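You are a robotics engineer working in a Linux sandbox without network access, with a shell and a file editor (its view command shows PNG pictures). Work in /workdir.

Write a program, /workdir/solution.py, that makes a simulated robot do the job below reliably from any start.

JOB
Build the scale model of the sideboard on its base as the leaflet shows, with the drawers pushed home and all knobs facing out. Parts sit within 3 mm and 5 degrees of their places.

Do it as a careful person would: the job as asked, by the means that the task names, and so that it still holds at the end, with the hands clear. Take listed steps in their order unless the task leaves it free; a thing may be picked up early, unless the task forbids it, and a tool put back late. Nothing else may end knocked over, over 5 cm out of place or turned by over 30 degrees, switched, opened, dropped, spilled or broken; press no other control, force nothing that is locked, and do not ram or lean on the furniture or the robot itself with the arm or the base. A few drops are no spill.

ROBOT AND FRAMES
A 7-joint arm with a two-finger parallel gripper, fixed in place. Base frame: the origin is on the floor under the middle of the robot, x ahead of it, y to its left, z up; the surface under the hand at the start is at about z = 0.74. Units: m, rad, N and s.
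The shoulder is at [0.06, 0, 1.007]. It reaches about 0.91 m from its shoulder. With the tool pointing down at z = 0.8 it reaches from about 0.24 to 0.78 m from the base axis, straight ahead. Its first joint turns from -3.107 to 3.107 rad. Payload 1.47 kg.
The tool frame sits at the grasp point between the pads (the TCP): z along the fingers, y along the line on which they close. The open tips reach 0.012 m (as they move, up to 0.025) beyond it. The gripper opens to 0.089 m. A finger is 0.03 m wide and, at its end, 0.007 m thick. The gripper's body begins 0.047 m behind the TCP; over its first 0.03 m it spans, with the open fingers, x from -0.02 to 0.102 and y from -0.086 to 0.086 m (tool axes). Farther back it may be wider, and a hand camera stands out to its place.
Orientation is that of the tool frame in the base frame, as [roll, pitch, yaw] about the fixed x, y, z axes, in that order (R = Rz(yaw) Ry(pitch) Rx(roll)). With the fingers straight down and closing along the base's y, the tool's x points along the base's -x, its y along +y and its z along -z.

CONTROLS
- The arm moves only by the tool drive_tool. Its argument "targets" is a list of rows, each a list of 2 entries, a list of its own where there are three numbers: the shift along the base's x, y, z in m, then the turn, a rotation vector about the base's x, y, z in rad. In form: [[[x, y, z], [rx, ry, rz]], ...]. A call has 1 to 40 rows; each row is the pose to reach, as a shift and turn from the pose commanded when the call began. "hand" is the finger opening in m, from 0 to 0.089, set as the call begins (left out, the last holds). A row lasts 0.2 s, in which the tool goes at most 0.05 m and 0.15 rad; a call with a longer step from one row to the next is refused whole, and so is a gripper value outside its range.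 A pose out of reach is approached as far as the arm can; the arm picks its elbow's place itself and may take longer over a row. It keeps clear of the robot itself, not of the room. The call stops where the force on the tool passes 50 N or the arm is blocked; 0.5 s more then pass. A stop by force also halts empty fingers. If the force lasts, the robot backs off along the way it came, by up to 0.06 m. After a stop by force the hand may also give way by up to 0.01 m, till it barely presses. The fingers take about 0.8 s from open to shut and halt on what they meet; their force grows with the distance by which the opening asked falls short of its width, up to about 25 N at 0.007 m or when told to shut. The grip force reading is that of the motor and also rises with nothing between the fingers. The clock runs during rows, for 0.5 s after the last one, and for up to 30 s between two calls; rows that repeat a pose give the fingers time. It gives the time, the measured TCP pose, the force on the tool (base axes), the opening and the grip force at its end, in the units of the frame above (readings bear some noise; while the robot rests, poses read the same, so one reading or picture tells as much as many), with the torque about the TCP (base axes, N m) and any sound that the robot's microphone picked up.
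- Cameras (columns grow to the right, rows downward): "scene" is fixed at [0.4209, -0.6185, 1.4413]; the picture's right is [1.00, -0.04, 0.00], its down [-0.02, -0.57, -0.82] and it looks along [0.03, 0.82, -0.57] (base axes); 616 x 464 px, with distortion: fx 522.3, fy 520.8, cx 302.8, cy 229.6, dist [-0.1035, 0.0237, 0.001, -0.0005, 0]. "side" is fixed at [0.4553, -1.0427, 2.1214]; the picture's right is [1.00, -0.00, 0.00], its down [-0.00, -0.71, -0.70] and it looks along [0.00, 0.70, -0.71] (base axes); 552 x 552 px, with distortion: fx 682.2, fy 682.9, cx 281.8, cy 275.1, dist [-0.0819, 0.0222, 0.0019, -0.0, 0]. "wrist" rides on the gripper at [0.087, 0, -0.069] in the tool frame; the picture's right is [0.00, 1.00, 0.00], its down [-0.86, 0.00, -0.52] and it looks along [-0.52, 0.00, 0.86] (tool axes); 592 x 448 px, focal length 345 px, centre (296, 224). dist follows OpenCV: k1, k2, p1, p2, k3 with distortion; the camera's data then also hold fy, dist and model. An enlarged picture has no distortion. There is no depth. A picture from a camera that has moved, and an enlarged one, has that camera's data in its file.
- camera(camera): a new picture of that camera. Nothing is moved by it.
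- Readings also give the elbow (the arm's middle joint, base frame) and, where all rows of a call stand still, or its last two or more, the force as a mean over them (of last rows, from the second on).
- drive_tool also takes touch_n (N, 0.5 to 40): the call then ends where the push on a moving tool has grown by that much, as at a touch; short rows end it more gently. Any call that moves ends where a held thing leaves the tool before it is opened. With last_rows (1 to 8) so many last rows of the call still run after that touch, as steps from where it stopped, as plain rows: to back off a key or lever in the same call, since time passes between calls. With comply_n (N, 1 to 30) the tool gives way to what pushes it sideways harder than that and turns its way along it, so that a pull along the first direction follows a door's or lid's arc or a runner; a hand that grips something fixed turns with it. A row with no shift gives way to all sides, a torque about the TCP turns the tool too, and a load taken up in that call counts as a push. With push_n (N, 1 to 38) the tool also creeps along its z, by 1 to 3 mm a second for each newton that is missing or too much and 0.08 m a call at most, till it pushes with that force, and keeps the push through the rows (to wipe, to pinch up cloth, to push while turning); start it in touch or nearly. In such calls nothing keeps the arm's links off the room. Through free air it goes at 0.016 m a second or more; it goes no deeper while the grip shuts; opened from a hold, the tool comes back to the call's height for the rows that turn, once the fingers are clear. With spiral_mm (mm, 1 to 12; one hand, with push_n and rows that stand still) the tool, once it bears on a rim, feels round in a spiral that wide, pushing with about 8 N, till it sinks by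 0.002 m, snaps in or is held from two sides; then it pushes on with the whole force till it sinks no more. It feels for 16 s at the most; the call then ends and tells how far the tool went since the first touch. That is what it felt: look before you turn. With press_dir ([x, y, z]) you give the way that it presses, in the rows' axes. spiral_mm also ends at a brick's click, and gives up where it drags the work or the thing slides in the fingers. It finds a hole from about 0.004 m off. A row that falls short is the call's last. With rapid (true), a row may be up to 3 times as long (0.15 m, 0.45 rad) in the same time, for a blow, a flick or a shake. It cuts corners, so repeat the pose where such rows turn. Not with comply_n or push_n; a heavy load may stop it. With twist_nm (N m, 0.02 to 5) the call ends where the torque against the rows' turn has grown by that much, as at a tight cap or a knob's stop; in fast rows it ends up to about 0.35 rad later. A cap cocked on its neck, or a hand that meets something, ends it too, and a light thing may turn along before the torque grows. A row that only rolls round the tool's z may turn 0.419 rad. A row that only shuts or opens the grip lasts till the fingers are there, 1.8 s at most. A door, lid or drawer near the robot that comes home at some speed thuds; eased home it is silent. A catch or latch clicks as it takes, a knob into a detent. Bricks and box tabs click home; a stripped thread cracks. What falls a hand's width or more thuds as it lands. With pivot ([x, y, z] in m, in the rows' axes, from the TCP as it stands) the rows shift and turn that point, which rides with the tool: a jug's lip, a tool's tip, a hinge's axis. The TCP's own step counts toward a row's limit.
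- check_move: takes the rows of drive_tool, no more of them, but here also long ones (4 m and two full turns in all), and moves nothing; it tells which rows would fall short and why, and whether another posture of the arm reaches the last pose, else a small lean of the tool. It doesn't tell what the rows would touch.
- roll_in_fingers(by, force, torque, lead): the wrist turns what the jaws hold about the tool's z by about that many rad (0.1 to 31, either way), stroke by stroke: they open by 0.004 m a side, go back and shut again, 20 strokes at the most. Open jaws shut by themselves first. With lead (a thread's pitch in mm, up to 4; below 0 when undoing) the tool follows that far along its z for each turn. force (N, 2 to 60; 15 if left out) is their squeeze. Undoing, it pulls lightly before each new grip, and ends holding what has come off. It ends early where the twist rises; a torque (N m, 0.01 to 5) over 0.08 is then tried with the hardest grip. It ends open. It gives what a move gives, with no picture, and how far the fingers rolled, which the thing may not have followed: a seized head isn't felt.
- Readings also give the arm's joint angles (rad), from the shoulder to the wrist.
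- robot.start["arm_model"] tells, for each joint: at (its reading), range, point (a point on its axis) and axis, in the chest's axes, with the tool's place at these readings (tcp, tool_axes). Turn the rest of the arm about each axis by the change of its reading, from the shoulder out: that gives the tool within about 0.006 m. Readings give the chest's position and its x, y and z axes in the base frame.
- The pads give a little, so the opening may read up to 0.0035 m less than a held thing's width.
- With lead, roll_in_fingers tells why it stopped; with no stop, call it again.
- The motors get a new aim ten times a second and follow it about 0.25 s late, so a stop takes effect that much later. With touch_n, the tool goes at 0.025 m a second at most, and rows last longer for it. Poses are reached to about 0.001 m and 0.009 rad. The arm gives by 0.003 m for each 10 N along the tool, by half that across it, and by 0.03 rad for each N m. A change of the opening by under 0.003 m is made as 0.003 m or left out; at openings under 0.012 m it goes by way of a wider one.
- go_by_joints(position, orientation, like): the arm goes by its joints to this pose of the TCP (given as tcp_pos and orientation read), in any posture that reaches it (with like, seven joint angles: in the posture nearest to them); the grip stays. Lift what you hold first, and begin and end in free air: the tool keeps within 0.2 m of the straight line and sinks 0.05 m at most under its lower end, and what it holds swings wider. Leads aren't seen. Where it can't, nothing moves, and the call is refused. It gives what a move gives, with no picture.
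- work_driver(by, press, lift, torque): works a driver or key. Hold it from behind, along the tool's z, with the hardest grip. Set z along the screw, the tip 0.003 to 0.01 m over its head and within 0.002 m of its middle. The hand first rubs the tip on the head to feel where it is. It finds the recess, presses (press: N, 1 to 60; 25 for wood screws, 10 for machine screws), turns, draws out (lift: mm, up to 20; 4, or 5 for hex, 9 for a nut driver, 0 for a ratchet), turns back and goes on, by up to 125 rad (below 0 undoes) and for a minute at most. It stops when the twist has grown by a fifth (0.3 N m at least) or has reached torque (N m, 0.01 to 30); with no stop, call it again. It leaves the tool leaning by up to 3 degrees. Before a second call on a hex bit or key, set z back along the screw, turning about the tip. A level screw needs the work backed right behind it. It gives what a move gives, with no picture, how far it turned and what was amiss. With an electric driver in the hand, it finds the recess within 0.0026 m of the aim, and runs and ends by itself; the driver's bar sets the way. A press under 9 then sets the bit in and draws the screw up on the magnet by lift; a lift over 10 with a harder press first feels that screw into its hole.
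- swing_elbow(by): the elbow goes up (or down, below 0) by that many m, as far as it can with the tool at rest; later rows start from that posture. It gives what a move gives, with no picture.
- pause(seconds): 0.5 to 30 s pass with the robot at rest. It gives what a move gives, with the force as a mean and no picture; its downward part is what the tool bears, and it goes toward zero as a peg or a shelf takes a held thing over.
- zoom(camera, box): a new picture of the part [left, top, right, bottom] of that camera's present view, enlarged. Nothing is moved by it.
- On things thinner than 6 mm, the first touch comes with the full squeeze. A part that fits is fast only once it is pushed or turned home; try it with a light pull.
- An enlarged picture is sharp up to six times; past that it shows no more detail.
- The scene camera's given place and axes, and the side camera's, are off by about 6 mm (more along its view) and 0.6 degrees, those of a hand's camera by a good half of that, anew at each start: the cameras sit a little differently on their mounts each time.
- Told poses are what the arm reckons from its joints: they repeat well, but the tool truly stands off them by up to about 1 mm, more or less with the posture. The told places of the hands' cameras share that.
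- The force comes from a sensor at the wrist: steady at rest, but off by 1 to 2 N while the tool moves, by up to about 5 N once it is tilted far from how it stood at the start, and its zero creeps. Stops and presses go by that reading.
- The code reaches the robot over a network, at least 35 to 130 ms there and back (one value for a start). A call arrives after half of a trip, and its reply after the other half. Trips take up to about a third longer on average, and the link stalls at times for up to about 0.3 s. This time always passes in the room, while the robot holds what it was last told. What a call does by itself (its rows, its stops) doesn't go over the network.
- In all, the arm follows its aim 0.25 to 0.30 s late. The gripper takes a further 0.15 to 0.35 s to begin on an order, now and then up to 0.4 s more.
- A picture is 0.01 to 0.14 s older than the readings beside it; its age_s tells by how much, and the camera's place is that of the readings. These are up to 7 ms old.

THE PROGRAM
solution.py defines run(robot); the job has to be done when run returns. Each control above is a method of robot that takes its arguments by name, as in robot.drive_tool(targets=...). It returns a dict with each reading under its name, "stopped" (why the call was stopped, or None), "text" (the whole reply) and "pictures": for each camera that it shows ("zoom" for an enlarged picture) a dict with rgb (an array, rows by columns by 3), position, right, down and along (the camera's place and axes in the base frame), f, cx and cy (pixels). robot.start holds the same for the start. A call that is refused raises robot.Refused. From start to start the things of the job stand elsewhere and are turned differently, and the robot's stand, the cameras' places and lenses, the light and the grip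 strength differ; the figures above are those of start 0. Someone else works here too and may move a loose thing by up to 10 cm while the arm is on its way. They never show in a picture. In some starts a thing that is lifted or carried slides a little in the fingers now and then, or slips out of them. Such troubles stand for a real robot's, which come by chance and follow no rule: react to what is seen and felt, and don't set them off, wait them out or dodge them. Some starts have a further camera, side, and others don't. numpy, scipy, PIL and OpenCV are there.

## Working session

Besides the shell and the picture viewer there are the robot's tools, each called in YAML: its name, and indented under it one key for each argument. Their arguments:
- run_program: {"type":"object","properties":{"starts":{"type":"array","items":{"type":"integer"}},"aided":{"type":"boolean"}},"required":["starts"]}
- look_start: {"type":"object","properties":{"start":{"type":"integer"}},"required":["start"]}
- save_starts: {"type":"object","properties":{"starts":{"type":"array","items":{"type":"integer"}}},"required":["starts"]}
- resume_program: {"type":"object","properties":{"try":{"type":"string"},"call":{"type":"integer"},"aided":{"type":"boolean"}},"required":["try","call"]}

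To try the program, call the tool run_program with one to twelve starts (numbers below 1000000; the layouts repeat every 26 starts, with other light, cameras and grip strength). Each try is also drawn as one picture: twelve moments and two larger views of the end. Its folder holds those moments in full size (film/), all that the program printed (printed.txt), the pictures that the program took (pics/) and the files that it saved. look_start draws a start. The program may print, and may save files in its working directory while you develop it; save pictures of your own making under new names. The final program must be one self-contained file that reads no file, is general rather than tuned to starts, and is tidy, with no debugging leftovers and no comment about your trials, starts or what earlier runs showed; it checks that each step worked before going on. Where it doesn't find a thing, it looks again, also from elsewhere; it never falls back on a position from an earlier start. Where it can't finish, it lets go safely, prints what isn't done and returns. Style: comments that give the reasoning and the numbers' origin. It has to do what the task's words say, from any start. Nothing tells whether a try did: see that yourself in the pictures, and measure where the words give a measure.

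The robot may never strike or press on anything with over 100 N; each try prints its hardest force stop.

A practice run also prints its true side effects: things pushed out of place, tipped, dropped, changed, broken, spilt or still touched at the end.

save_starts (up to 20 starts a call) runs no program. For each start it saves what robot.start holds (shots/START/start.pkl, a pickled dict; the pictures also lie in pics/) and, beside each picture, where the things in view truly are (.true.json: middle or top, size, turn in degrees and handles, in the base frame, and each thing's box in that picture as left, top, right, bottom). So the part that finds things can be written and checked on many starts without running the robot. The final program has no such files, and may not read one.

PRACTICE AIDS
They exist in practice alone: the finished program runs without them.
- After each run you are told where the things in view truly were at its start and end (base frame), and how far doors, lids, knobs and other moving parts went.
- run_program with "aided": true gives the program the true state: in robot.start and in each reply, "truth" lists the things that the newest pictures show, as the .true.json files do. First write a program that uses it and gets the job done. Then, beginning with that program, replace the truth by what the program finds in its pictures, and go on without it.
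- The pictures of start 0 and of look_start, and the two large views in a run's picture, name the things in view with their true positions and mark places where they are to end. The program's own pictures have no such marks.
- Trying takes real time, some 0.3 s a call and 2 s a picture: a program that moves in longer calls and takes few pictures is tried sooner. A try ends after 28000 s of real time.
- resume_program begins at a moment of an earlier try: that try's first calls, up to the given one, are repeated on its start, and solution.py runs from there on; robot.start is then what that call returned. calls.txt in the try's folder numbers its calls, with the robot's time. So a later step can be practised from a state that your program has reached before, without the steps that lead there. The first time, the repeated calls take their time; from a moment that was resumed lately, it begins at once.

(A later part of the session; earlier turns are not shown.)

```bash
cd /workdir; cat src/f_job.py | sed -n 1,480p
```

```text
# ---------------------------------------------------------------------------- planning

def way_out(tool):
    """The steepest way up that runs along the pads."""
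    way = Z - tool[2, 1] * tool[:3, 1]
    return way / np.linalg.norm(way)


class Move:
    """A part, the grasp on it, and the pose in which it is to be let go at a place."""

    def __init__(self, part, grasp, place, goal, cost, raising=None):
        self.part, self.grasp, self.place, self.goal, self.cost, self.raising = part, grasp, place, goal, cost, raising
        self.tool, self.opening, self.depth = grasp.tool, grasp.opening, grasp.depth
        if raising:
            self.tool, self.opening = inverse(part.frame) @ raising.start, Raising.OPENING


class Raising:
    """The tool's path as it swings a lying board up about the edge opposite to a grasp's.

    It ends with the open fingers round the edge; shutting them brings the board to the pose in frame.
    Where there is room under the edge, the lower pad lifts it. On the bench there is only the edge's
    end face to bear on: the leading fingertip pushes the board against a stop, slide mm away, lifts it
    by friction till it is nearly upright, and lets it fall back onto the other pad.
    """

    OPENING = 25.0

    def __init__(self, frame, grasp, lean, slide=None):
        up, normal = frame[:3, :3] @ grasp.up, frame[:3, 1] * np.sign(frame[2, 1])
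        axis, slope = np.cross(up, normal), np.degrees(np.arctan2(up[2], normal[2]))
        edge, length, half = apply(frame, grasp.point) - 2 * normal, grasp.lever, self.OPENING / 2
        # The stop is loose. It is pushed along by 3 mm, which covers the error of its place.
        self.flat = slide is not None
        push = -(slide + 3) * np.cross(Z, axis) / np.linalg.norm(axis[:2]) if self.flat else 0 * Z
        foot = edge - length * up + push

        def tool(angle, radius, tilt, across, depth):
            """The pose that has this point of the fingers at this angle and radius from the foot."""
            beside = shifted(frame @ grasp.tool, (grasp.depth - depth) * up - (across + 2) * normal)
            contact = foot + radius * spin(axis, angle - slope)[:3, :3] @ up
            return shifted(turned(beside, edge, axis, 90 - tilt - slope), contact - edge)

        if self.flat:
            # The radius shrinks to keep up the pressure; leaning 45 degrees puts the other tip 7 mm inside it.
            keys = [(slope, length, -3, half + 7, 0), (80, length - 2, 10, half + 7, 0), (80, length - 1, 45, half + 7, 0),
                    (75, length + 2, 45, half, 0)]
        else:
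            last = 90 - lean - np.degrees((half - 2) / (length - grasp.depth / 2))
            keys = [(slope, length, lean, -half, 10), (max(slope, last), length, lean, -half, 10)]
        self.frame = turned(shifted(frame, push), foot, axis, 90 - lean - slope)
        self.end = self.frame @ grasp.tool
        self.start = shifted(tool(*keys[0]), (4 if self.flat else 12) * up * (1, 1, 0) - push)
        self.keys, self.tool = np.array(keys, float), tool

    def path(self, step):
        """From beside the edge to the end, in steps of about so many mm or degrees."""
        path = [self.start] + line(self.start, self.tool(*self.keys[0]), 2 * step)
        for first, second in itertools.pairwise(self.keys):
            count = int(np.abs(second - first).max() / step) + 2
            path += [self.tool(*key) for key in np.linspace(first, second, count)]
        return path + line(path[-1], self.end, step)


class Drag:
    """A part, the tool's pose on it as the fingertips bear on it, and the pose that it is dragged to."""

    opening, depth = 0.0, 5.0

    def __init__(self, part, tool, end):
        self.part, self.tool, self.end = part, inverse(part.frame) @ tool, end


def toppled(part):
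    """The part's pose once nothing props it up: on the bench, on the face that is lowest now."""
    # A door that lies on its knob stays as it is.
    if part.solids().span(Z)[0] < TABLE + 1 and part.solids().span(Z)[1] < TABLE + 16 and part.kind is DOOR:
        return part.frame
    ups = np.r_[part.frame[:3, :3].T, -part.frame[:3, :3].T]
    up = ups[np.argmax(ups[:, 2] / np.tile(part.kind.size, 2))]
    turn = pose(turn=Rotation.align_vectors([Z], [up])[0].as_rotvec()) @ pose(turn=turn_of(part.frame))
    return pose(part.frame[:3, 3] * (1, 1, 0)) @ resting(part.kind.body, turn)


@contextlib.contextmanager
def supposing(part, frame):
    """Lets the planner see the part at another pose for a while."""
    kept, part.frame = part.frame, frame
    try:
        yield
    finally:
        part.frame = kept


class Planner:
    """Works out, without moving, how the hand can bring a part to its place."""

    def __init__(self, joints, bench):
        self.joints, self.bench = joints, bench

    def crowding(self, tool, openings, obstacles, way=-Z, stroke=0.0):
        """0 if the hand is free to come to this pose along the way and to leave it upwards; it grows as room gets short."""
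        # Leaning by more than about 65 degrees, the wrist would come down to the bench.
        if tool[2, 2] > -0.4 or min(map(self.joints.spare_reach, (tool, shifted(tool, -way * (stroke + 20))))) < 2:
            return np.inf
        body, least = sum((fingers(opening) for opening in openings), HAND_BODY), 5.0
        for shift in (0 * Z, 10 * way_out(tool), 25 * way_out(tool), -way * stroke / 2):
            least = body.at(shifted(tool, shift)).gap(obstacles, least)
            if least < 0.6:
                return np.inf
        return 0.3 * max(0.0, 3 - least) if self.joints.forearm(tool).gap(obstacles, 10.0) > 5 else np.inf

    def effort(self, tool, *surroundings):
        crowding = self.crowding(tool, *surroundings)
        return crowding if crowding == np.inf else crowding + self.joints.strain(tool)

    def effort_at(self, place, tool, grasp, obstacles):
        """The least effort of delivering to the place, and how far short of it the part is let go."""
        for short in place.shorts:
            effort = self.effort(shifted(tool, -short * place.way), (grasp.width, grasp.release), obstacles,
                                 place.way, place.stroke - short)
            if effort < np.inf:
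                break
        return effort, short

    def slide_to_stop(self, part, up, lever):
        """How far a board on the bench slides, with the edge that up points to last, till it meets something.

        Also the cost of that as a stop: the lighter it is, the less pressure it gives, and a fixed one will not do.
        """
        back = np.array([*up[:2], 0]) / np.linalg.norm(up[:2])
        side, middle = np.cross(back, Z), np.r_[part.frame[:2, 3], TABLE + 2.5]
        steps, offsets = np.arange(-3.0, 200.0), np.ptp(part.solids().span(side)) * np.linspace(-0.49, 0.49, 25)
        probes = (middle - (lever / 2 + steps)[:, None, None] * back + offsets[:, None] * side).reshape(-1, 3)
        slide, cost = np.inf, np.inf
        for thing in self.bench.things(part):
            hit = thing.solids().gap(part.solids(), 200.0) < 200 and thing.solids().contain(probes)
            if np.any(hit) and steps[hit.argmax() // len(offsets)] < slide:
                slide = steps[hit.argmax() // len(offsets)]
                cost = 0 if thing in self.bench.holders else {PLANK: 1, DRAWER: 3}.get(getattr(thing, "kind", None), np.inf)
        return max(0.0, slide), cost + slide / 60

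    def raising(self, part, grasp, obstacles, slide_to_stop):
        """The least effort of raising a board into the grasp, and the way to do it."""
        up, best = part.frame[:3, :3] @ grasp.up, (np.inf, None)
        # The edge must not be the lower one, and the board's foot must be about level.
        if not grasp.lever or not -0.12 < up[2] < 0.75 or abs(up[0] * part.frame[1, 1] - up[1] * part.frame[0, 1]) > 0.26:
            return best
        # A finger's tip needs 12 mm under the edge. Leaning less than 45 degrees, it would push the board away.
        ways = [(2.0, lean) for lean in (55, 45) if apply(part.frame, grasp.point)[2] > TABLE + 14]
        if part.solids().span(Z)[1] < TABLE + 18 and part.solids().span(Z)[0] < TABLE + 2:
            slide, cost = slide_to_stop(part, tuple(up), grasp.lever)
            ways += [(2.0 + cost, 25, slide)] * bool(cost < np.inf)
        for cost, *way in ways:
            way = Raising(part.frame, grasp, *way)
            effort = 0.0 if part.kind.body.solids.at(way.frame).gap(obstacles) > -9 else np.inf
            for tool in itertools.chain((way.start, way.end), way.path(20.0)):
                if cost + effort < best[0]:
                    # A tip that slides on the bench is checked 2 mm above it.
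                    effort = max(effort, self.crowding(shifted(tool, 2.0 * way.flat * Z), (Raising.OPENING,), obstacles))
            if cost + effort < best[0]:
                effort += max(map(self.joints.strain, (way.start, way.tool(*way.keys[-1]), way.end)))
                best = min(best, (cost + effort, way), key=lambda option: option[0])
        return best

    def direct(self, parts, places, limit=np.inf):
        """The easiest move of one of the parts to one of the places, or None."""
        best = None
        for part in parts if places else ():
            obstacles, slides = self.bench.obstacles(part), functools.cache(self.slide_to_stop)
            for grasp in itertools.takewhile(lambda grasp: grasp.cost < limit, part.kind.grasps):
                taking, raising = self.effort(part.frame @ grasp.tool, (grasp.width, grasp.opening), obstacles), None
                if taking == np.inf:
                    taking, raising = self.raising(part, grasp, obstacles, slides)
                for place, turn in itertools.product(places if taking < limit else (), part.kind.alike):
                    cost = grasp.cost + taking + place.cost
                    if cost < limit:
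                        cost += self.effort_at(place, place.frame @ turn @ grasp.closed, grasp, obstacles)[0]
                    if cost < limit:
                        best, limit = Move(part, grasp, place, place.frame @ turn, cost, raising), cost
        return best

    def cost_from(self, part, frame, places, limit):
        """What it would cost to move the part on to one of the places if it lay at this pose."""
        with supposing(part, frame):
            move = self.direct([part], places, limit)
        return move.cost if move else np.inf

    def spots(self, part):
        """Places where a part can be set down, in groups, the handiest first."""
        kind, others = part.kind, [other.frame for other in self.bench.parts if other is not part]
        for holder in self.bench.holders:
            spots = [holder.frame @ spot for spot in holder.kind.spots if kind in holder.kind.kinds]
            free = [spot for spot in spots if all(np.linalg.norm((spot - other)[:2, 3]) > 12 for other in others)]
            for rests in ([UPRIGHT], kind.sideways) if free else ():
                yield [Place(kind, shifted(spot @ spin(Z, turn) @ rest, (resting(kind.shape, rest) - resting(kind.shape))[:3, 3]),
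                             -Z, 18, holder=holder) for spot, turn, rest in itertools.product(free, (0, 180), rests)]
        for rest in kind.rests:
            middles = itertools.islice(self.bench.bare_spots(np.linalg.norm(kind.size) / 2 + 8), 8)
            yield [Place(kind, pose(middle) @ spin(Z, turn) @ resting(kind.shape, rest), -Z, 8, (0, 5))
                   for middle, turn in itertools.product(middles, range(0, 360, 45))]

    def stages(self, part, place):
        """Those of the spots from which the part can get on to the place, by way of the handier ones if need be."""
        goals = [place]
        for spots in self.spots(part):
            for spot in spots:
                spot.cost = 1 + self.cost_from(part, spot.frame, goals, 3.0 if spot.frame[2, 2] > 0.9 else 20.0)
            stages = [spot for spot in spots if spot.cost < np.inf]
            goals += stages
            yield stages

    def way_down(self, part, grasp, held, place):
        """The stage at which a part that is held so is best set down, and its pose there; or None."""
        obstacles = self.bench.obstacles(part)
        for stages in self.stages(part, place):
            options = [(stage, stage.frame @ turn) for stage in stages for turn in part.kind.alike]
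            costs = [stage.cost + self.effort_at(stage, goal @ inverse(held), grasp, obstacles)[0] for stage, goal in options]
            if min(costs, default=np.inf) < np.inf:
                return options[np.argmin(costs)]
        return None

    def drag_to(self, part, shift):
        """The straight drag by this shift, or None if something is in the way."""
        others, end = solids_of(self.bench.things(part)), shifted(part.frame, shift)
        room = min(part.solids().gap(others) - 1.0, 4.0)
        free = part.shape.solids.at(shifted(toppled(part), shift)).gap(others) > 0 and self.bench.inside(end[:3, 3]) > 25
        if free and all(part.shape.solids.at(frame).gap(others, 5.0) > room for frame in line(part.frame, end, 10.0)):
            tool = self.press_on(part, part.frame[:3, 3], -Z, [pose(share * shift) for share in (0.25, 0.5, 0.75, 1)])
            return None if tool is None else Drag(part, tool, end)
        return None

    def drag(self, part, places, limit):
        """The shortest drag to where the part can go straight to one of the places, or None."""
        ways = [(self.bench.base.frame @ spin(Z, angle))[:3, 0] for angle in range(-90, 270, 45)]
        for length, way in itertools.product((30, 45, 65, 90, 120, 160), ways):
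            drag = self.drag_to(part, length * way)
            # It must also do if the part lags 10 mm behind the fingers.
            if drag and self.cost_from(part, shifted(toppled(part), (length - 10) * way), places, limit) < limit:
                return drag
        return None

    def press_on(self, part, point, way, changes):
        """The easiest pose in which the shut fingertips, coming along the way towards the point, meet
        the part, and from which the hand is free to make the changes of pose; or None."""
        obstacles, best, limit = self.bench.obstacles(part).grown(1.5), None, np.inf
        for lean, turn, axis in itertools.product((0, -15, 15, -30, 30), range(0, 360, 90), (X, Y)):
            tool = spin(Z, heading(part.frame[:3, 0]) + turn) @ spin(X, 180) @ spin(axis, lean)
            corners = fingers(0.0).at(tool).corners().reshape(-1, 3)
            tip = corners[corners[:, 2] < corners[:, 2].min() + 0.5].mean(0)
            tool = touching(shifted(tool, point - tip), way, part.solids())
            cost = abs(lean) / 20 + (axis is Y)
            for change in [np.eye(4), *changes]:
                if cost < limit:
                    cost += self.effort(change @ tool, (0.0,), obstacles)
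            if cost < limit:
                best, limit = tool, cost
        return best

    def next_step(self, parts, place):
        """A move to the place, or else a move or a drag that leads towards one; None if there is none.

        The hand turns a part by a quarter turn at most, so one that has fallen over may take several moves.
        """
        goals, step = [place], self.direct(parts, [place])
        for stages in self.stages(parts[0], place) if step is None else ():
            goals += stages
            step = self.direct(parts, stages)
            if step:
                break
        if step:
            return step
        drags = filter(None, (self.drag(part, goals, 3.0 if place.kind is PLANK else 20.0) for part in parts))
        return min(drags, key=lambda drag: distance(drag.part.frame, drag.end), default=None)


# ---------------------------------------------------------------------------- the job

class Builder:
    """Picks parts up and puts them in their places."""

    def __init__(self, arm, bench):
        self.arm, self.bench, self.planner = arm, bench, Planner(arm.joints, bench)
        # The part in the hand, the grasp on it, its pose in the tool frame and where it came from.
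        self.part = self.grasp = self.held = self.origin = None

    def holding(self):
        return self.part is not None and abs(self.arm.opening - self.grasp.width) < 2.0

    # ------------------------------------------------------------------------ seeing

    def look_round(self, part, place, frame):
        """Views of the part, at about this pose, and its place; also the hand's error against the place.

        The arm's own idea of its pose is off by up to 1 mm, differently in each posture, and the
        fixed cameras' by as much. So each view is first shifted to agree with the things round
        the place. The fixed cameras matter: the hand's camera sees a pinched board edge on.
        """
        points = (part.shape.solids.at(frame) + part.shape.solids.at(place.frame)).corners()
        guides = [place.holder] if place.holder else [self.bench.base] + [
            wall for wall in self.bench.parts if wall.seated and wall.kind in (END, DIVIDER)]
        guide = Shape.joined([(thing.shape, inverse(place.frame) @ thing.frame) for thing in guides])
        blockers = self.bench.obstacles(part, *guides) + part.shape.solids.at(frame)
        views, errors = [self.arm.look(points)] + self.bench.watch(points), []
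        for view in views:
            fit = refine([view], guide, place.frame, leeway(1, 1, 0.3, 0.03, 0.03, 0.15), blockers)
            if place.holder and fit.score < 0.8:
                # A holder is loose, and gives way by some mm when a board is raised against it.
                moved = locate([view], guide, place.frame, leeway(10, 10, 0, 0, 0, 4), leeway(2, 2, 0.3, 0.03, 0.03, 1), blockers)
                fit = moved if moved.score > fit.score + 0.1 else fit
            errors.append(place.frame @ inverse(fit.frame) if fit.score > 0.6 else np.eye(4))
            view.told = errors[-1] @ view.told
        views[0].robot = views[0].robot.at(errors[0])
        return views, errors[0]

    def other_way(self, views, part, fit):
        """The turn by which a part that has fallen is another way round than in the fit, and the better fit; or Nones.

        What tells its ways round apart may have been hidden while it lay. Chance gives a wrong way up to 10 more evidence.
        """
        best, lead = (None, None), max(fit.evidence, 20) + 12
        for turn in part.kind.mistakes() if part.strayed else ():
            other = refine(views, part.shape, fit.frame @ turn, leeway(3, 3, 3, 2, 2, 2), self.bench.obstacles(part),
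                           reaches=(5, 2, 1, 0.6))
            if other.evidence > lead and angle_between(part.kind.nearest(turn, UPRIGHT), UPRIGHT) > 1:
                best, lead = (turn, other), other.evidence
        return best

    def look_in_hand(self, place):
        """Measures how the part sits between the pads; gives the shift of the place, as the arm reckons."""
        part = self.part
        if not self.holding():
            raise Trouble(f"the {part.kind.name} has left the fingers")
        views, error = self.look_round(part, place, self.arm.at @ self.held)
        tool, others = error @ self.arm.at, self.bench.obstacles(part)
        pivot = tool @ pose((tip_reach(self.grasp.width) - self.grasp.depth / 2) * Z)
        spread = leeway(1.0, 0.7, 1.0, 0.7, 1.0, 0.7)
        fit = refine(views, part.shape, tool @ self.held, spread, others, pivot)
        # Once flat between the pads, it can only slide along them and turn about their normal.
        flat = inverse(self.grasp.flat)
        for held, span, turn, step in ((self.held, 10, 15, 1.0), (flat, 10, 15, 1.0), (flat, 26, 60, 2.0)):
            if held is self.held or fit.score < 0.7:
                slid = locate(views, part.shape, tool @ held, leeway(span, 0, span, 0, turn, 0), step * spread,
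                              others, pivot, step)
                # A wide search finds a few edges by chance, at a pose in which the others are hidden.
                fit = slid if slid.score > fit.score + 0.03 and (step == 1.0 or slid.evidence > 12) else fit
        turn, other = self.other_way(views, part, fit)
        if other:
            self.held, self.origin.frame = inverse(tool) @ other.frame, self.origin.frame @ turn
            raise Trouble(f"the {part.kind.name} is another way round than it seemed")
        if fit.score < 0.55:
            raise Trouble(f"the {part.kind.name} does not sit in the hand as it should")
        self.held = inverse(tool) @ fit.frame
        return inverse(error)

    def come_over(self, step):
        """Goes over the step's part and measures it from there; gives whether it lies as was planned for."""
        arm, part, before = self.arm, step.part, step.part.frame
        tool = before @ step.tool
        hover = arm.joints.within_reach(shifted(tool, (step.depth + 35) * way_out(tool)))
        stations = [hover]
        if part.kind is PLANK:
            # Its ends are out of sight from the middle.
            stations.insert(0, arm.joints.within_reach(shifted(hover, 150 * hover[:3, 0] * (1, 1, 0) + 70 * Z)))
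        views = []
        for station in stations:
            arm.travel(station, self.bench.obstacles(), opening=step.opening)
            views.append(arm.look(part.solids().corners()))
        # One view tells height and tilt less well than they are known, so at first these are held.
        fit = Fit(before)
        for span, turn, slack, grid in ((6, 4, 1, 1.0), (6, 4, 3, 1.0), (20, 15, 2, 2.0)):
            if fit.score < 0.8:
                found = locate(views, part.shape, before, leeway(span, span, 0, 0, 0, turn),
                               leeway(2, 2, 0.4 * slack, 0.5 * slack, 0.5 * slack, 1.5), self.bench.obstacles(part), step=grid)
                fit = found if found.score > fit.score + 0.05 else fit
        if fit.score < 0.7:
            raise Trouble(f"the {part.kind.name} is not where it was")
        part.frame = fit.frame
        return distance(part.frame, before) < 4 and angle_between(part.frame, before) < 3

    def look_at_seat(self, part, place):
        """Measures a part that has been let go at its place; if the hand hides it, also from the front."""
        arm, views, along = self.arm, [], np.abs(place.way @ place.frame[:3, :3])
        arm.go(arm.joints.within_reach(shifted(arm.aim, 30 * Z)), hand=max(arm.opening, 50.0) / 1000)
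        for rolls in (None, (135, -135), (-135, 135)):
            if rolls:
                self.bench.move_to_view(place.frame[:3, 3], 260, rolls=(*rolls, 90, -90, 0), slants=(31, 15))
            views += self.look_round(part, place, place.frame)[0]
            fit = locate(views, part.shape, place.frame, leeway(*(2 + 11 * along), 0, 1.2, 0), leeway(*(1 + along), 1, 1, 1),
                         self.bench.obstacles(part), place.frame)
            print(f"  seated: {apply(inverse(place.frame), fit.frame[:3, 3]).round(1)} {angle_between(fit.frame, place.frame):.1f} {fit.score:.2f}/{fit.shown:.0f} proud {place.proud(fit.frame, part.shape.points).max():.1f}")  # DEV
            if fit.score > 0.7 and fit.shown > 45 and not part.strayed:
                break
        other = self.other_way(views, part, fit)[1]
        if other:
            part.frame = other.frame
            raise Trouble(f"the {part.kind.name} is the wrong way round")
        if fit.score < 0.6 or not place.holds(fit.frame):
            raise Trouble(f"the {part.kind.name} is not in its place")
        part.frame = fit.frame

    # ------------------------------------------------------------------------ handling

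    def raise_board(self, part, raising):
        """Swings a lying board up between the open fingers."""
        arm, start = self.arm, raising.start
        stopped = arm.go(shifted(start, 12 * Z))
        # The tip has to pass within 1 mm of the bench, so it feels for that first.
        beyond = 2.5 * raising.flat
        height = arm.feel(shifted(start, -beyond * Z), 3.0) - beyond
        if stopped or height > 2.0:
            raise Trouble(f"the fingers met something on their way to the {part.kind.name}")
        if arm.follow([shifted(tool, (height + 0.4) * raising.flat * Z) for tool in raising.path(3.0)] + [raising.end]):
            raise Trouble(f"the {part.kind.name} cannot be raised")
        part.frame = raising.frame

    def pick(self, part, grasp, place):
        """Takes the part and lifts it free; from inside the place, it is drawn out the way it went in."""
        arm = self.arm
        tool = part.frame @ grasp.tool
        there = distance(arm.aim, tool) < 1
        stopped = not there and arm.go(shifted(tool, (grasp.depth + 5) * way_out(tool)))
        floor = fingers(grasp.width + 5).at(shifted(tool, -2.5 * Z)).gap(self.bench.obstacles()) < 0
        if floor and grasp.depth < 6 and not stopped:
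            # The tips ride over a thin edge's chamfer unless they are pressed down beside it; 2.5 mm gives 8 N.
            arm.grip(grasp.width + 5)
            arm.feel(shifted(tool, -4 * Z), 3.0)
            arm.go(shifted(arm.aim, -2.5 * Z))
        elif stopped or not there and arm.feel(tool) > 1.0:
            raise Trouble(f"the fingers met something on their way to the {part.kind.name}")
        # 12 mm under the width gives the full squeeze, and keeps the tips off the bench if they miss.
        arm.grip(grasp.width - 12 if grasp.width > 24 else 0.0)
        self.part, self.grasp, self.held = part, grasp, inverse(grasp.closed)
        if not self.holding():
            raise Trouble(f"the fingers did not close on the {part.kind.name}")
        if place.contains(part.frame):
            stuck = arm.feel(shifted(tool, -(place.stroke + 5) * place.way), 8.0)
        else:
            self.origin = Place(part.kind, part.frame, -Z, 18, holder=self.bench.holder_of(part))
            stuck = arm.go(shifted(tool, 20 * Z), 10.0)
        if stuck:
            self.release(arm.at @ self.held)
            raise Trouble(f"the {part.kind.name} did not come free")
        arm.aim = arm.at

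    def drag(self, part, tool, end):
        """Slides the part over the bench under the fingertips, whose rubber grips better than the bench."""
        arm = self.arm
        arm.go(shifted(tool, 6 * Z))
        arm.feel(shifted(tool, -3 * Z), 4.0)
        held = inverse(part.frame) @ arm.aim
        arm.rub([shifted(frame, (part.frame - frame)[2, 3] * Z) @ held for frame in line(part.frame, end, 5.0)], 6.0)
        part.frame = end
        part.frame = toppled(part)
        arm.go(shifted(arm.aim, 25 * Z))

    def slide_in(self, tool, way, beyond):
        """Feels along the way to the tool pose, giving way to chamfers; gives whether it got there."""
        arm, unloaded = self.arm, self.arm.force
        # A board's height in the hand is only known to 1.5 mm, but nothing can stop it that near home.
        slack = 2.7 if self.part.kind in BOARDS else 1.2
        for _ in range(4):
            left = arm.feel(shifted(tool, beyond * way)) - beyond
            print(f"  left {left:.1f} short")  # DEV
            if left < slack:
                return True
            # Pressed 2 mm further, about 5 N, a chamfer pushes towards the opening.
            stop = arm.aim
            arm.follow([shifted(stop, 2.0 * way)] * 2)
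            push = arm.force - unloaded
            aside = push - (push @ way) * way
            print(f"  left {left:.1f} push {(push @ tool[:3, :3]).round(1)}")  # DEV
            if np.linalg.norm(aside) < 0.8 and -push @ way > 1.5:
                break
            nudge = 0.5 * aside / max(np.linalg.norm(aside), 0.8)
            tool = shifted(tool, nudge)
            arm.go(shifted(stop, nudge - way))
        return False
```

```bash
cd /workdir; cat src/f_job.py | sed -n 480,670p
```

```text
    def put(self, place, goal):
        """Brings the held part along the place's way, by touch, and lets it go."""
        arm, part, obstacles = self.arm, self.part, self.bench.obstacles(self.part)

        def tool_at(shift, back):
            return shifted(shift @ goal @ inverse(self.held), place.lift - back * place.way)

        def let_go_at():
            effort, short = self.planner.effort_at(place, goal @ inverse(self.held), self.grasp, obstacles)
            if effort == np.inf:
                raise Trouble(f"the {part.kind.name} has slid too far in the fingers")
            return short

        let_go_at()
        arm.travel(tool_at(np.eye(4), place.stroke + 25), obstacles, part.shape.solids.at(self.held))
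        shift, short = self.look_in_hand(place), let_go_at()
        # The clearances are 0.4 mm a side, so tries 0.7 mm apart cannot pass over the opening.
        across = [0.7 * axis for axis in goal[:3, :3].T if abs(axis @ place.way) < 0.5]
        offsets = np.dot(sorted(itertools.product(range(-3, 4), repeat=2), key=np.linalg.norm), across)
        for tries in (5, 13, 37):
            for _ in range(3):
                if arm.go(tool_at(shift, place.stroke + 4)):
                    raise Trouble(f"the {part.kind.name} touched something")
                shift, short = self.look_in_hand(place), let_go_at()
                if distance(tool_at(shift, place.stroke + 4), arm.aim) < 2.0:
                    break
            for offset in offsets[:tries]:
                arm.go(shifted(tool_at(shift, place.stroke + 3), offset))
                # The walls are loose, and would tip if a drawer were pushed far beyond home.
                beyond = 0.0 if short else 2.0 if place.lift.any() else 3.5
                if self.slide_in(shifted(tool_at(shift, short), offset), place.way, beyond):
                    self.release(goal if place.cost else shifted(goal, -short * place.way))
                    return
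        raise Trouble(f"the {part.kind.name} does not go in")

    def release(self, frame):
        arm = self.arm
        arm.grip(self.grasp.release)
        self.part.frame, self.part = frame, None
        arm.go(shifted(arm.aim, (self.grasp.depth + 6) * way_out(arm.aim)), 15.0)

    def carry_out(self, step, place):
        """Does a step on the way to the place."""
        part = step.part
        if isinstance(step, Drag):
            self.drag(part, part.frame @ step.tool, step.end)
            return
        if step.raising:
            # The way is worked out anew, for the pose that has just been measured.
            raising = self.planner.raising(part, step.grasp, self.bench.obstacles(part), self.planner.slide_to_stop)[1]
            if not raising:
                return
            self.raise_board(part, raising)
        self.pick(part, step.grasp, place)
        self.put(step.place, step.goal)

    def push_home(self, part, place):
        """Pushes the part where it stands proudest, with shut fingertips; gives whether it felt home."""
        arm, kind = self.arm, part.kind
        # A drawer is pushed by its knob, and the others on top: in the middle, or at an end that is up.
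        points = [(0, -46, -3)] if kind is DRAWER else [kind.size * (x, 0, 0.5) for x in (0, -0.35, 0.35)]
        proud = place.proud(part.frame, points)
        point = points[proud.argmax() if np.ptp(proud) > 2 else 0]
        back = -(proud.max() + 6) * place.way
        with supposing(part, place.frame):
            home = self.planner.press_on(part, apply(place.frame, point), place.way, [pose(back / 2), pose(back)])
        if home is None:
            raise Trouble(f"the fingers cannot get at the {kind.name}")
        arm.travel(shifted(home, back), self.bench.obstacles(), opening=0.0)
        unloaded = arm.force
        left = arm.feel(shifted(home, 2 * place.way), 4.0) - 2
        touched = left > -2 or (unloaded - arm.force) @ place.way > 1.5
        print(f"  pushed {left:.1f} {touched}")  # DEV
        if left > 1.5 and kind is PLANK:
            # It rests on the tenons. Turns 1 mm apart cannot pass over their 1.2 mm chamfers.
            arm.rub([shifted(arm.aim, spin(Z, 360 * radius)[:3, 0] * radius) for radius in np.linspace(0.5, 3.5, 36)], 5.0)
            left = (home - arm.at)[:3, 3] @ place.way
            print(f"  rubbed {left:.1f}")  # DEV
        arm.go(shifted(home, back), 15.0)
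        return touched and left < 1.5

    def seat(self, part, place):
        """Sees that a part at its place is home, and pushes it if it is not."""
        def proud():
            return place.proud(part.frame, part.shape.points).max()

        for _ in range(3):
            felt_home = proud() > 1.0 and self.push_home(part, place)
            self.look_at_seat(part, place)
            # The pictures tell the depth to about 1.5 mm; a touch is surer.
            if proud() < (4.0 if felt_home else 2.2):
                part.frame, part.seated = place.frame, True
                return
        raise Trouble(f"the {part.kind.name} does not go home")

    def set_down(self, place):
        """Gets the held part out of the hand; gives whether it now stands at a known spot."""
        arm, part = self.arm, self.part
        stuck = place.contains(arm.at @ self.held) and arm.feel(shifted(arm.aim, -place.way * place.stroke), 8.0) > 5
        if not stuck:
            # From another spot the next try is not the same as the one that failed.
            stage = self.planner.way_down(part, self.grasp, self.held, place)
            for spot, goal in filter(None, (stage, (self.origin, self.origin.frame))):
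                with contextlib.suppress(Trouble):
                    if self.holding():
                        self.put(spot, goal)
                        return True
            # It goes in nowhere, so it is lowered onto whatever is at the spot that it came from.
            with contextlib.suppress(Trouble):
                if self.holding():
                    arm.travel(shifted(self.origin.frame @ self.grasp.tool, 50 * Z), self.bench.obstacles(part),
                               part.shape.solids.at(self.held))
            if self.holding():
                arm.feel(shifted(arm.aim, (TABLE - 3 - part.shape.solids.at(arm.aim @ self.held).span(Z)[0]) * Z))
        if self.holding():
            self.release(arm.at @ self.held)
        return False

    def recover(self, part, place):
        """Frees the hand and finds out where the part is now."""
        arm = self.arm
        if self.holding() and self.set_down(place):
            return
        spot = (arm.at @ self.held if self.part else part.frame)[:3, 3]
        self.part = None
        arm.go(arm.joints.within_reach(shifted(arm.aim, 40 * way_out(arm.aim))), 15.0)
        self.bench.find_again(part, spot)

    def fill(self, place):
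        """Brings a part home to the place, and begins anew from wherever a mishap leaves it."""
        parts = [part for part in self.bench.parts if part.kind is place.kind and not part.seated]
        part, moved, tried_seating, troubles = parts[0], False, False, []
        stuck = f"no {place.kind.name} can be taken so that it goes in its place"
        for _ in range(20):
            try:
                inside = place.holds(part.frame)
                tried_seating = inside and not tried_seating
                if tried_seating:
                    self.seat(part, place)
                    return
                # After a mishap the same part comes first: it may lean on one of its fellows.
                step = (inside or moved) and self.planner.next_step([part], place)
                step = step or not inside and self.planner.next_step(parts, place)
                if not step:
                    raise Trouble(stuck)
                part, moved = step.part, True
                if self.come_over(step):
                    self.carry_out(step, place)
            except Trouble as trouble:
                print(f"Trying again: {trouble}.")
                troubles.append(str(trouble))
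                self.recover(part, place)
                if troubles.count(stuck) > 1 or troubles.count(troubles[-1]) > 4:
                    raise
        raise Trouble(f"the {place.kind.name} could not be brought home")

    def build(self, steps):
        """Fills the places step by step, and strikes each from its list when it is done."""
        for places in steps:
            # The order within a step is free, and taking the other parts may free one that has fallen among them.
            for last_turn in (False, True):
                for place in list(places):
                    try:
                        self.fill(place.at(self.bench.base.frame))
                        places.remove(place)
                    except Trouble:
                        if last_turn:
                            raise


def run(robot):
    arm = Arm(robot)
    bench = Bench(arm)
    builder, steps = Builder(arm, bench), [list(places) for places in STEPS]
    try:
        arm.unfold()
        bench.survey()
        builder.build(steps)
    except (Trouble, robot.Refused) as trouble:
        print(f"Stopped: {trouble}. Not in place: {', '.join(place.kind.name for places in steps for place in places)}.")
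        with contextlib.suppress(Trouble, robot.Refused):
            if builder.holding():
                builder.set_down(builder.origin)
    else:
        print("The sideboard is built.")
    with contextlib.suppress(Trouble, robot.Refused):
        arm.rise(TABLE + 300)
```

```bash
cd /workdir; cat src/e_bench.py
```

```text
# ---------------------------------------------------------------------------- the bench

BENCH_TOP = Solids.of([block(3000, 3000, (TABLE - 100, TABLE))])
ON_BENCH = pose(TABLE * Z)
# Along and across the base, this covers all of the bench that the arm reaches.
WORK_AREA = (-750, 800), (-350, 480)


class Part(Thing):
    """A part of the kit, or a holder."""

    def __init__(self, kind, frame):
        super().__init__(kind.shape, frame)
        self.kind, self.seated, self.strayed = kind, False, False


def resting(shape, turn=np.eye(4)):
    """The pose of the shape, turned so, on the bench top under the robot's origin."""
    return shifted(turn, (TABLE - shape.solids.at(turn).span(Z)[0]) * Z)


def redness(views, points, blockers):
    """(R - G) / (R + G) at each point: below 0 on the green bench, about 0.2 on the dark wood."""
    total = sum(view.colours(points) * view.shows(points, blockers)[:, None] for view in views)
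    return (total[:, 0] - total[:, 1]) / (total[:, 0] + total[:, 1] + 1)


class Bench:
    """What stands where, and the looks by which it is found out."""

    def __init__(self, arm):
        self.arm, self.base, self.fixtures, self.holders, self.parts = arm, None, [], [], []
        self.green = self.top = None
        self.cameras = [Camera(arm.robot, name) for name in arm.robot.start["pictures"] if name != "wrist"]

    def things(self, *without):
        return [thing for thing in self.fixtures + self.holders + self.parts if thing not in without]

    def obstacles(self, *without):
        return BENCH_TOP + solids_of(self.things(*without))

    def holder_of(self, part):
        return next((holder for holder in self.holders if holder.solids().gap(part.solids()) < 2), None)

    def move_to_view(self, point, away, **choices):
        self.arm.travel(self.arm.view_poses(point, away, self.obstacles(), **choices)[0], self.obstacles(), opening=WIDEST)

    def look_at(self, point, away, points=(), **choices):
        self.move_to_view(point, away, **choices)
        return self.arm.look(points)

    def watch(self, points, margin=15.0):
        """A view of the points from each fixed camera."""
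        return [View(camera.picture(camera.whole.told, points, margin), camera.lens, self.arm.solids())
                for camera in self.cameras]

    def sweep(self, bearings, radius):
        """Pictures straight down from 0.6 m above the bench, well above all that stands on it."""
        tools = [self.arm.joints.from_polar([bearing, radius, TABLE + 490, 0, 0, -31.1]) for bearing in bearings]
        if distance(tools[-1], self.arm.at) < distance(tools[0], self.arm.at):
            tools.reverse()
        views = []
        for tool in tools:
            self.arm.travel(tool, self.obstacles(), opening=WIDEST)
            views.append(self.arm.look())
        return views

    def detect(self, plan, shape, rests, count, known, headings=360, plausible=lambda frame: True):
        """Up to count good fits of the shape that overlap neither each other nor the known things."""
        blockers, spread = solids_of(known), leeway(6, 6, 0.7, 0.3, 0.3, 4)
        fits = []
        for rest in rests:
            for guess in plan.candidates(shape, rest, 3 + 2 * count, headings):
                # From above, a drawer looks much the same whichever way it is turned.
                for turn in (0, 90, 180, 270) if shape is DRAWER.shape else (0,):
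                    start = turned(guess, guess[:3, 3], Z, turn)
                    fits.append(refine(plan.views, shape, start, spread, blockers, reaches=(6, 3, 2)))
        found = []
        for fit in sorted(fits, key=lambda fit: -fit.evidence):
            solids = shape.solids.at(fit.frame)
            if len(found) < count and fit.score > 0.62 and solids.gap(blockers) > -4 and plausible(fit.frame):
                found.append(fit)
                blockers += solids
        return found

    def find_base(self, views):
        plan = Plan(views, np.eye(4), (-300, 850), (-850, 850))
        found = self.detect(plan, BASE, [pose(BASE_TOP * Z)], 1, [], 180)
        if not found:
            raise Trouble("the base is not to be seen")
        frame = pose((*found[0].frame[:2, 3], BASE_TOP)) @ spin(Z, heading(found[0].frame[:3, 0]))
        self.base = Thing(BASE, frame if frame[:2, 1] @ frame[:2, 3] > 0 else frame @ spin(Z, 180))

    def calibrate(self, views):
        """Fits the base, which is level and at a known height, together with the camera's seat.

        It takes views from near and far, with the hand turned as it will be at work. The seat is
        off by up to 10 mm, too far for the edges to draw it in. So the base is first found in
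        each view by itself: the shift of the camera that makes these agree is the first guess.
        """
        lens, base = self.arm.camera.lens, self.base
        lens.offset = np.eye(4)
        rows, places, close_ups = [np.r_[0, 0, 0, 3 * Z]], [3 * BASE_TOP], []
        for x, away, roll, slant in ((0, 330, 0, 0), (-90, 240, 90, 31), (0, 240, 0, 31), (90, 240, -90, 31)):
            view = self.look_at(apply(base.frame, (x, 0, 0)), away, rolls=(roll, 0), slants=(slant, 15))
            fit = locate([view], BASE, base.frame, leeway(24, 24, 12, 0, 0, 1), leeway(5, 5, 5, 0.3, 0.3, 1),
                         Solids(), step=2.0)
            close_ups.append(view)
            if fit.score > 0.7:
                rows += list(np.c_[-view.told[:3, :3], np.eye(3)])
                places += list(fit.frame[:3, 3])
        guess = np.linalg.lstsq(np.r_[rows, 0.1 * np.eye(6)[:3]], np.r_[places, 0, 0, 0], rcond=None)[0]
        lens.offset = pose(guess[:3])
        fit = refine(views + close_ups, BASE, pose((*guess[3:5], BASE_TOP), turn_of(base.frame)),
                     leeway(8, 8, 0.3, 0.05, 0.05, 2), Solids(), reaches=(6, 4, 3, 2, 1, 0.6), calibrate=True)
        if fit.score < 0.75:
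            lens.offset = np.eye(4)
            raise Trouble("the base does not fit its pictures")
        base.frame = fit.frame

    def find_leaflet(self, views):
        """It stands somewhere behind the base and matters only as an obstacle."""
        def fit_from(frame, span):
            return locate(views, LEAFLET, frame, leeway(span, span, 0, 0, 0, span / 3.5), leeway(8, 8, 1, 0.5, 0.5, 3),
                          Solids(), step=5.0)

        guesses = [self.base.frame @ pose((x, y, TABLE - BASE_TOP)) for x in (-160, 0, 160) for y in (180, 330)]
        fits = [fit_from(fit_from(guess, 80).frame, 30) for guess in guesses]
        best = max(fits, key=lambda fit: fit.shown * (fit.score - 0.4))
        return [Thing(LEAFLET, best.frame)] if best.score > 0.45 else []

    def map_top(self, views):
        """Notes where the bare green top shows, on a 10 mm grid; its hull is the bench's outline."""
        grid = np.array(list(itertools.product(range(-700, 700, 10), range(-400, 300, 10), [TABLE - BASE_TOP])))
        points = apply(self.base.frame, grid)
        red = redness(views, points, Solids())
        green = (red < np.percentile(red, 15) / 2).reshape(140, 70).astype(np.uint8)
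        self.green = points[cv2.morphologyEx(green, cv2.MORPH_OPEN, np.ones((3, 3))).ravel() > 0, :2]
        self.top = cv2.convexHull(self.green.astype(np.float32))

    def inside(self, point):
        """How far the point lies within the bench's outline."""
        return cv2.pointPolygonTest(self.top, (float(point[0]), float(point[1])), True)

    def bare_spots(self, radius):
        """Middles of free round patches of the bench, those within easy reach first."""
        tree, spots = cKDTree(self.green), []
        filled = tree.query_ball_point(self.green, radius, return_length=True)
        middles = self.green[filled >= 0.98 * filled.max()]
        things = solids_of(self.things())
        for middle in sorted(middles, key=lambda point: abs(np.linalg.norm(point - self.arm.joints.shoulder[:2]) - 520)):
            if all(np.linalg.norm(middle - spot[:2]) > 45 for spot in spots):
                if Solids.of([block(1.6 * radius, 1.6 * radius, (0, 50))]).at(pose((*middle, TABLE))).gap(things) > 5:
                    spots.append(np.r_[middle, 0])
                    yield spots[-1]

    def find_kit(self, views):
        """The holders and the loose parts, roughly. Until stock is taken, a holder counts as full."""
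        plan = Plan(views, self.base.frame, *WORK_AREA)
        holders, parts = [], []
        for kind in (TRAY, BOARD_RACK, WALL_RACK):
            found = self.detect(plan, kind.full, [ON_BENCH], 1, self.fixtures + holders, 360 if kind is TRAY else 180)
            if not found:
                raise Trouble(f"the {kind.name} is not to be seen")
            holders.append(Part(kind, found[0].frame))
            holders[-1].shape = kind.full

        def dark(frame):
            return np.median(redness(views, apply(frame, np.linspace((-170, 0, 6), (170, 0, 6), 30)), Solids())) > 0.06

        for kind, count, options in ((PLANK, 2, {"headings": 180, "plausible": dark}), (DRAWER, 3, {})):
            found = self.detect(plan, kind.shape, [resting(kind.shape)], count, self.fixtures + holders + parts, **options)
            if len(found) < count:
                raise Trouble(f"a {kind.name} is not to be seen")
            parts += [Part(kind, fit.frame) for fit in found]
        self.holders, self.parts = holders, parts

    def take_stock(self, thing):
        """Looks down on a holder from three sides and tells which part stands in which spot."""
        holder = thing.kind
        spots = np.array([spot[:3, 3] for spot in holder.spots])
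        along = np.eye(3)[np.ptp(spots, axis=0).argmax()]
        top = holder.full.solids.span(Z)[1] * Z
        corners = thing.solids().corners()
        views = [self.look_at(apply(thing.frame, top + offset * along), 230, corners) for offset in (-90, 0, 90)]
        thing.frame = refine(views, holder.full, thing.frame, leeway(3, 3, 0.5, 0.2, 0.2, 1), self.obstacles(thing),
                             reaches=(3, 2, 1)).frame
        fits = {}
        for k, spot in enumerate(holder.spots):
            blockers = Shape.joined(holder.members[:k + 1] + holder.members[k + 2:]).solids.at(thing.frame)
            for kind in set(holder.kinds):
                # Uprights may lean in their slots, about their feet.
                foot = thing.frame @ spot @ pose(kind.shape.solids.span(Z)[0] * Z)
                spans = leeway(1, 1, 0, 0, 4 * (holder is WALL_RACK), 0)
                turns = (0,) if any(turn[2, 2] > 0 for turn in kind.alike[1:]) else (0, 180)
                fits[k, kind] = max((locate(views, kind.shape, thing.frame @ spot @ spin(Z, turn), spans,
                                            leeway(2, 2, 0.5, 2, 2, 1), blockers, foot) for turn in turns),
                                    key=lambda fit: fit.evidence)
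        kinds = max(itertools.permutations(holder.kinds), key=lambda order: sum(fits[entry].evidence for entry in enumerate(order)))
        thing.shape = holder.shape
        self.parts += [Part(kind, fits[k, kind].frame) for k, kind in enumerate(kinds)]

    def settle(self, camera, views):
        """Corrects a fixed camera's pose by what the hand camera has found; gives whether that worked."""
        things = [thing for thing in self.things() if thing.shape is not LEAFLET]
        whole, told = Shape.joined([(thing.shape, thing.frame) for thing in things]), camera.whole.told
        # It is told to within about 6 mm and 0.6 degrees; the search covers three times that.
        fit = locate(views, whole, np.eye(4), leeway(0, 0, 0, 2, 2, 2), leeway(6, 6, 12, 0.5, 0.5, 0.5),
                     self.obstacles(*things), told, step=4.0)
        camera.lens.offset = inverse(told) @ inverse(fit.frame) @ told
        return fit.score > 0.6

    def survey(self):
        """Finds everything; while something is missing, pictures from other places are added."""
        views, calibrated = [], False
        for bearings, radius in ((range(-90, 109, 33), 560), (range(-75, 106, 30), 420), (range(-80, 101, 20), 640)):
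            views += self.sweep(bearings, radius)
            try:
                if not calibrated:
                    self.find_base(views)
                    self.fixtures = [self.base] + self.find_leaflet(views)
                    self.calibrate(views)
                    calibrated = True
                self.map_top(views)
                self.find_kit(views)
                break
            except Trouble as trouble:
                missing = trouble
        else:
            raise missing
        outline = solids_of([self.base] + self.holders).corners()
        watched = []
        for holder in sorted(self.holders, key=lambda holder: heading(holder.frame[:3, 3])):
            self.take_stock(holder)
            watched.append(self.watch(outline, 30.0))
        self.cameras = [camera for camera, views in zip(self.cameras, zip(*watched)) if self.settle(camera, views)]

    def follow_holder(self, views, holder, missing):
        """Finds a holder anew, since it is loose, and moves its parts with it."""
        moving = [holder] + [part for part in self.parts if self.holder_of(part) is holder]
        whole = Shape.joined([(thing.shape, inverse(holder.frame) @ thing.frame) for thing in moving if thing is not missing])
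        known = self.things(missing, *moving)
        fit = refine(views, whole, holder.frame, leeway(3, 3, 0.3, 0.1, 0.1, 2), solids_of(known), reaches=(4, 2, 1))
        if fit.score < 0.6:
            plan = Plan(views, holder.frame @ spin(Z, -60), (-300, 300), (-300, 300))
            fit = next(iter(self.detect(plan, whole, [ON_BENCH], 1, known, 120)), Fit(holder.frame))
        change = fit.frame @ inverse(holder.frame)
        for thing in moving:
            thing.frame = change @ thing.frame

    def remeasure(self, views, middle, part, *unseen):
        """Measures the loose parts that this one may have knocked; an upright leans in its slot by up to 9 degrees."""
        for other in self.parts:
            if other is not part and not other.seated and np.linalg.norm(other.frame[:3, 3] - middle) < 100:
                foot = other.frame @ pose(other.shape.solids.span(Z)[0] * Z)
                fit = locate(views, other.shape, other.frame, leeway(3, 3, 0, 0, 12 * (other.kind in (END, DIVIDER)), 0),
                             leeway(2, 2, 0.5, 1, 2, 2), self.obstacles(other, *unseen), foot)
                if fit.score > 0.6:
                    other.frame = fit.frame

    def room_for(self, part):
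        """Gives a test of whether the part could lie at a pose, if it may overlap others by so much."""
        # It may stand in a holder's slot, reach 3.4 mm into the model's grooves, and push loose parts aside.
        loose = [other for other in self.parts if other is not part and not other.seated]
        solid = self.obstacles(part, *self.holders, *loose)
        taken = sum((other.kind.body.solids.at(other.frame).grown(1.5) for other in loose), solids_of(self.holders))

        def test(frame, overlap=6.0):
            return (self.inside(frame[:3, 3]) > 0 and not taken.contain(frame[None, :3, 3])[0]
                    and part.kind.body.solids.at(frame).gap(solid, 0.0) > -overlap)

        return test

    def recognise(self, views, part, guesses):
        """Takes the best of the guesses at the part's body, tried each way round; gives whether one fits."""
        kind, blockers, spread, room = part.kind, self.obstacles(part), leeway(4, 4, 4, 6, 6, 6), self.room_for(part)

        def best_first(fits, overlap):
            return sorted((fit for fit in fits if room(fit.frame, overlap) and kind.shape.solids.at(fit.frame).gap(blockers) < 5),
                          key=lambda fit: -fit.evidence)

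        swaps = {tuple(np.abs(turn).round().ravel()): turn for turn in kind.mistakes()}.values()
        bodies = best_first((refine(views, kind.body, guess @ turn, spread, blockers, reaches=(8, 5, 2, 1))
                             for guess in [part.frame, *guesses] if room(guess, 12.0) for turn in swaps), 9.0)
        fits = best_first((refine(views, kind.shape, body.frame @ turn, spread, blockers, reaches=(6, 3, 2, 1, 0.6))
                           for body in bodies[:3] for turn in kind.mistakes()), 5.0)
        stay = refine(views, kind.shape, part.frame, spread / 4, blockers)
        # A few edges fit by chance almost anywhere, so a new pose needs about a whole view's worth.
        # Where its other ways round look the same, it keeps the one it had.
        best = max([stay] + [fit for fit in fits if fit.evidence > 50], key=lambda fit: fit.evidence + 30 * (fit is stay))
        print("  recognised", [(round(float(f.score), 2), round(f.shown), f.frame[:3, 3].round().tolist()) for f in [stay] + fits[:3]])  # DEV
        if best.score < 0.7:
            return False
        sunk = TABLE - kind.shape.solids.at(best.frame).span(Z)[0]
        part.frame = shifted(best.frame, sunk * Z * (sunk > -1.5))
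        return True

    def flat_guesses(self, plan, kind):
        """Likely poses of a part that lies on the bench, or flat on a holder, on the base or on the model."""
        turns = [turn for _, turn in sorted(zip(kind.size, (spin(Y, 90), spin(X, 90), UPRIGHT)), key=lambda side: side[0])]
        rests, bearers = [resting(kind.body, turn) for turn in turns], self.obstacles().grown(4.0)
        guesses = [guess for rest in rests[:1 if kind is PLANK else 3] for guess in plan.candidates(kind.body, rest, 10, 180)]
        for thing in [self.base, *self.holders[:1], *[part for part in self.parts if part.seated][:1]]:
            raised = plan.candidates(kind.body, shifted(rests[0], (thing.solids().span(Z)[1] - TABLE) * Z), 25, 180)
            guesses += [guess for guess in raised if bearers.contain(guess[None, :3, 3] - kind.size.min() / 2 * Z)[0]][:6]
        return guesses

    def search_near(self, views, part, middle):
        """Brings the things round the middle up to date, then looks for the part among the edges that are left."""
        for holder in self.holders:
            if np.linalg.norm(holder.frame[:3, 3] - middle) < 200:
                self.follow_holder(views, holder, part)
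        self.remeasure(views, middle, part, part)
        strays, room = Strays(views, middle, self.things(part)), self.room_for(part)
        guesses = self.flat_guesses(Plan(views, pose(middle), (-300, 300), (-300, 300)), part.kind)
        for span in (70, 150):
            guesses += strays.poses(part.kind.body, np.r_[middle[:2] - span, TABLE], middle + (span, span, 75), room)[:8]
        found = self.recognise(views, part, guesses)
        if found:
            self.remeasure(views, part.frame[:3, 3], part)
        return found

    def look_about(self, middle):
        """Six views of a spot from places far apart, and those of the fixed cameras."""
        arm = self.arm
        tools = arm.view_poses(middle, 300, self.obstacles())
        chosen, views = tools[:1], []
        while len(chosen) < min(6, len(tools)):
            chosen.append(max(tools, key=lambda tool: min(distance(tool @ MOUNT, other @ MOUNT) for other in chosen)))
        for tool in sorted(chosen, key=lambda tool: arm.joints.polar(tool)[3]):
            arm.travel(tool, self.obstacles(), opening=WIDEST)
            # The arm may hide the spot from the fixed cameras, so they look at the start and at the end.
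            views += [arm.look()] + (self.watch(middle, 170.0) if not views else [])
        return views + self.watch(middle, 170.0)

    def find_again(self, part, spot):
        """Looks for a part that has fallen or been moved: round the spot first, then all over the bench."""
        part.strayed = True
        for radius in (560, 420, 640, None):
            over_base = self.base.solids().gap(Solids(np.eye(3), spot, (0, 0, 500))) < 0
            middle = np.r_[spot[:2], 45 + (BASE_TOP if over_base else TABLE)]
            if self.search_near(self.look_about(middle), part, middle):
                return
            if radius:
                views = self.sweep(range(-84, 109, 16), radius)
                self.recognise(views, part, self.flat_guesses(Plan(views, self.base.frame, *WORK_AREA), part.kind))
                spot = part.frame[:3, 3]
        raise Trouble(f"the {part.kind.name} is lost")
```

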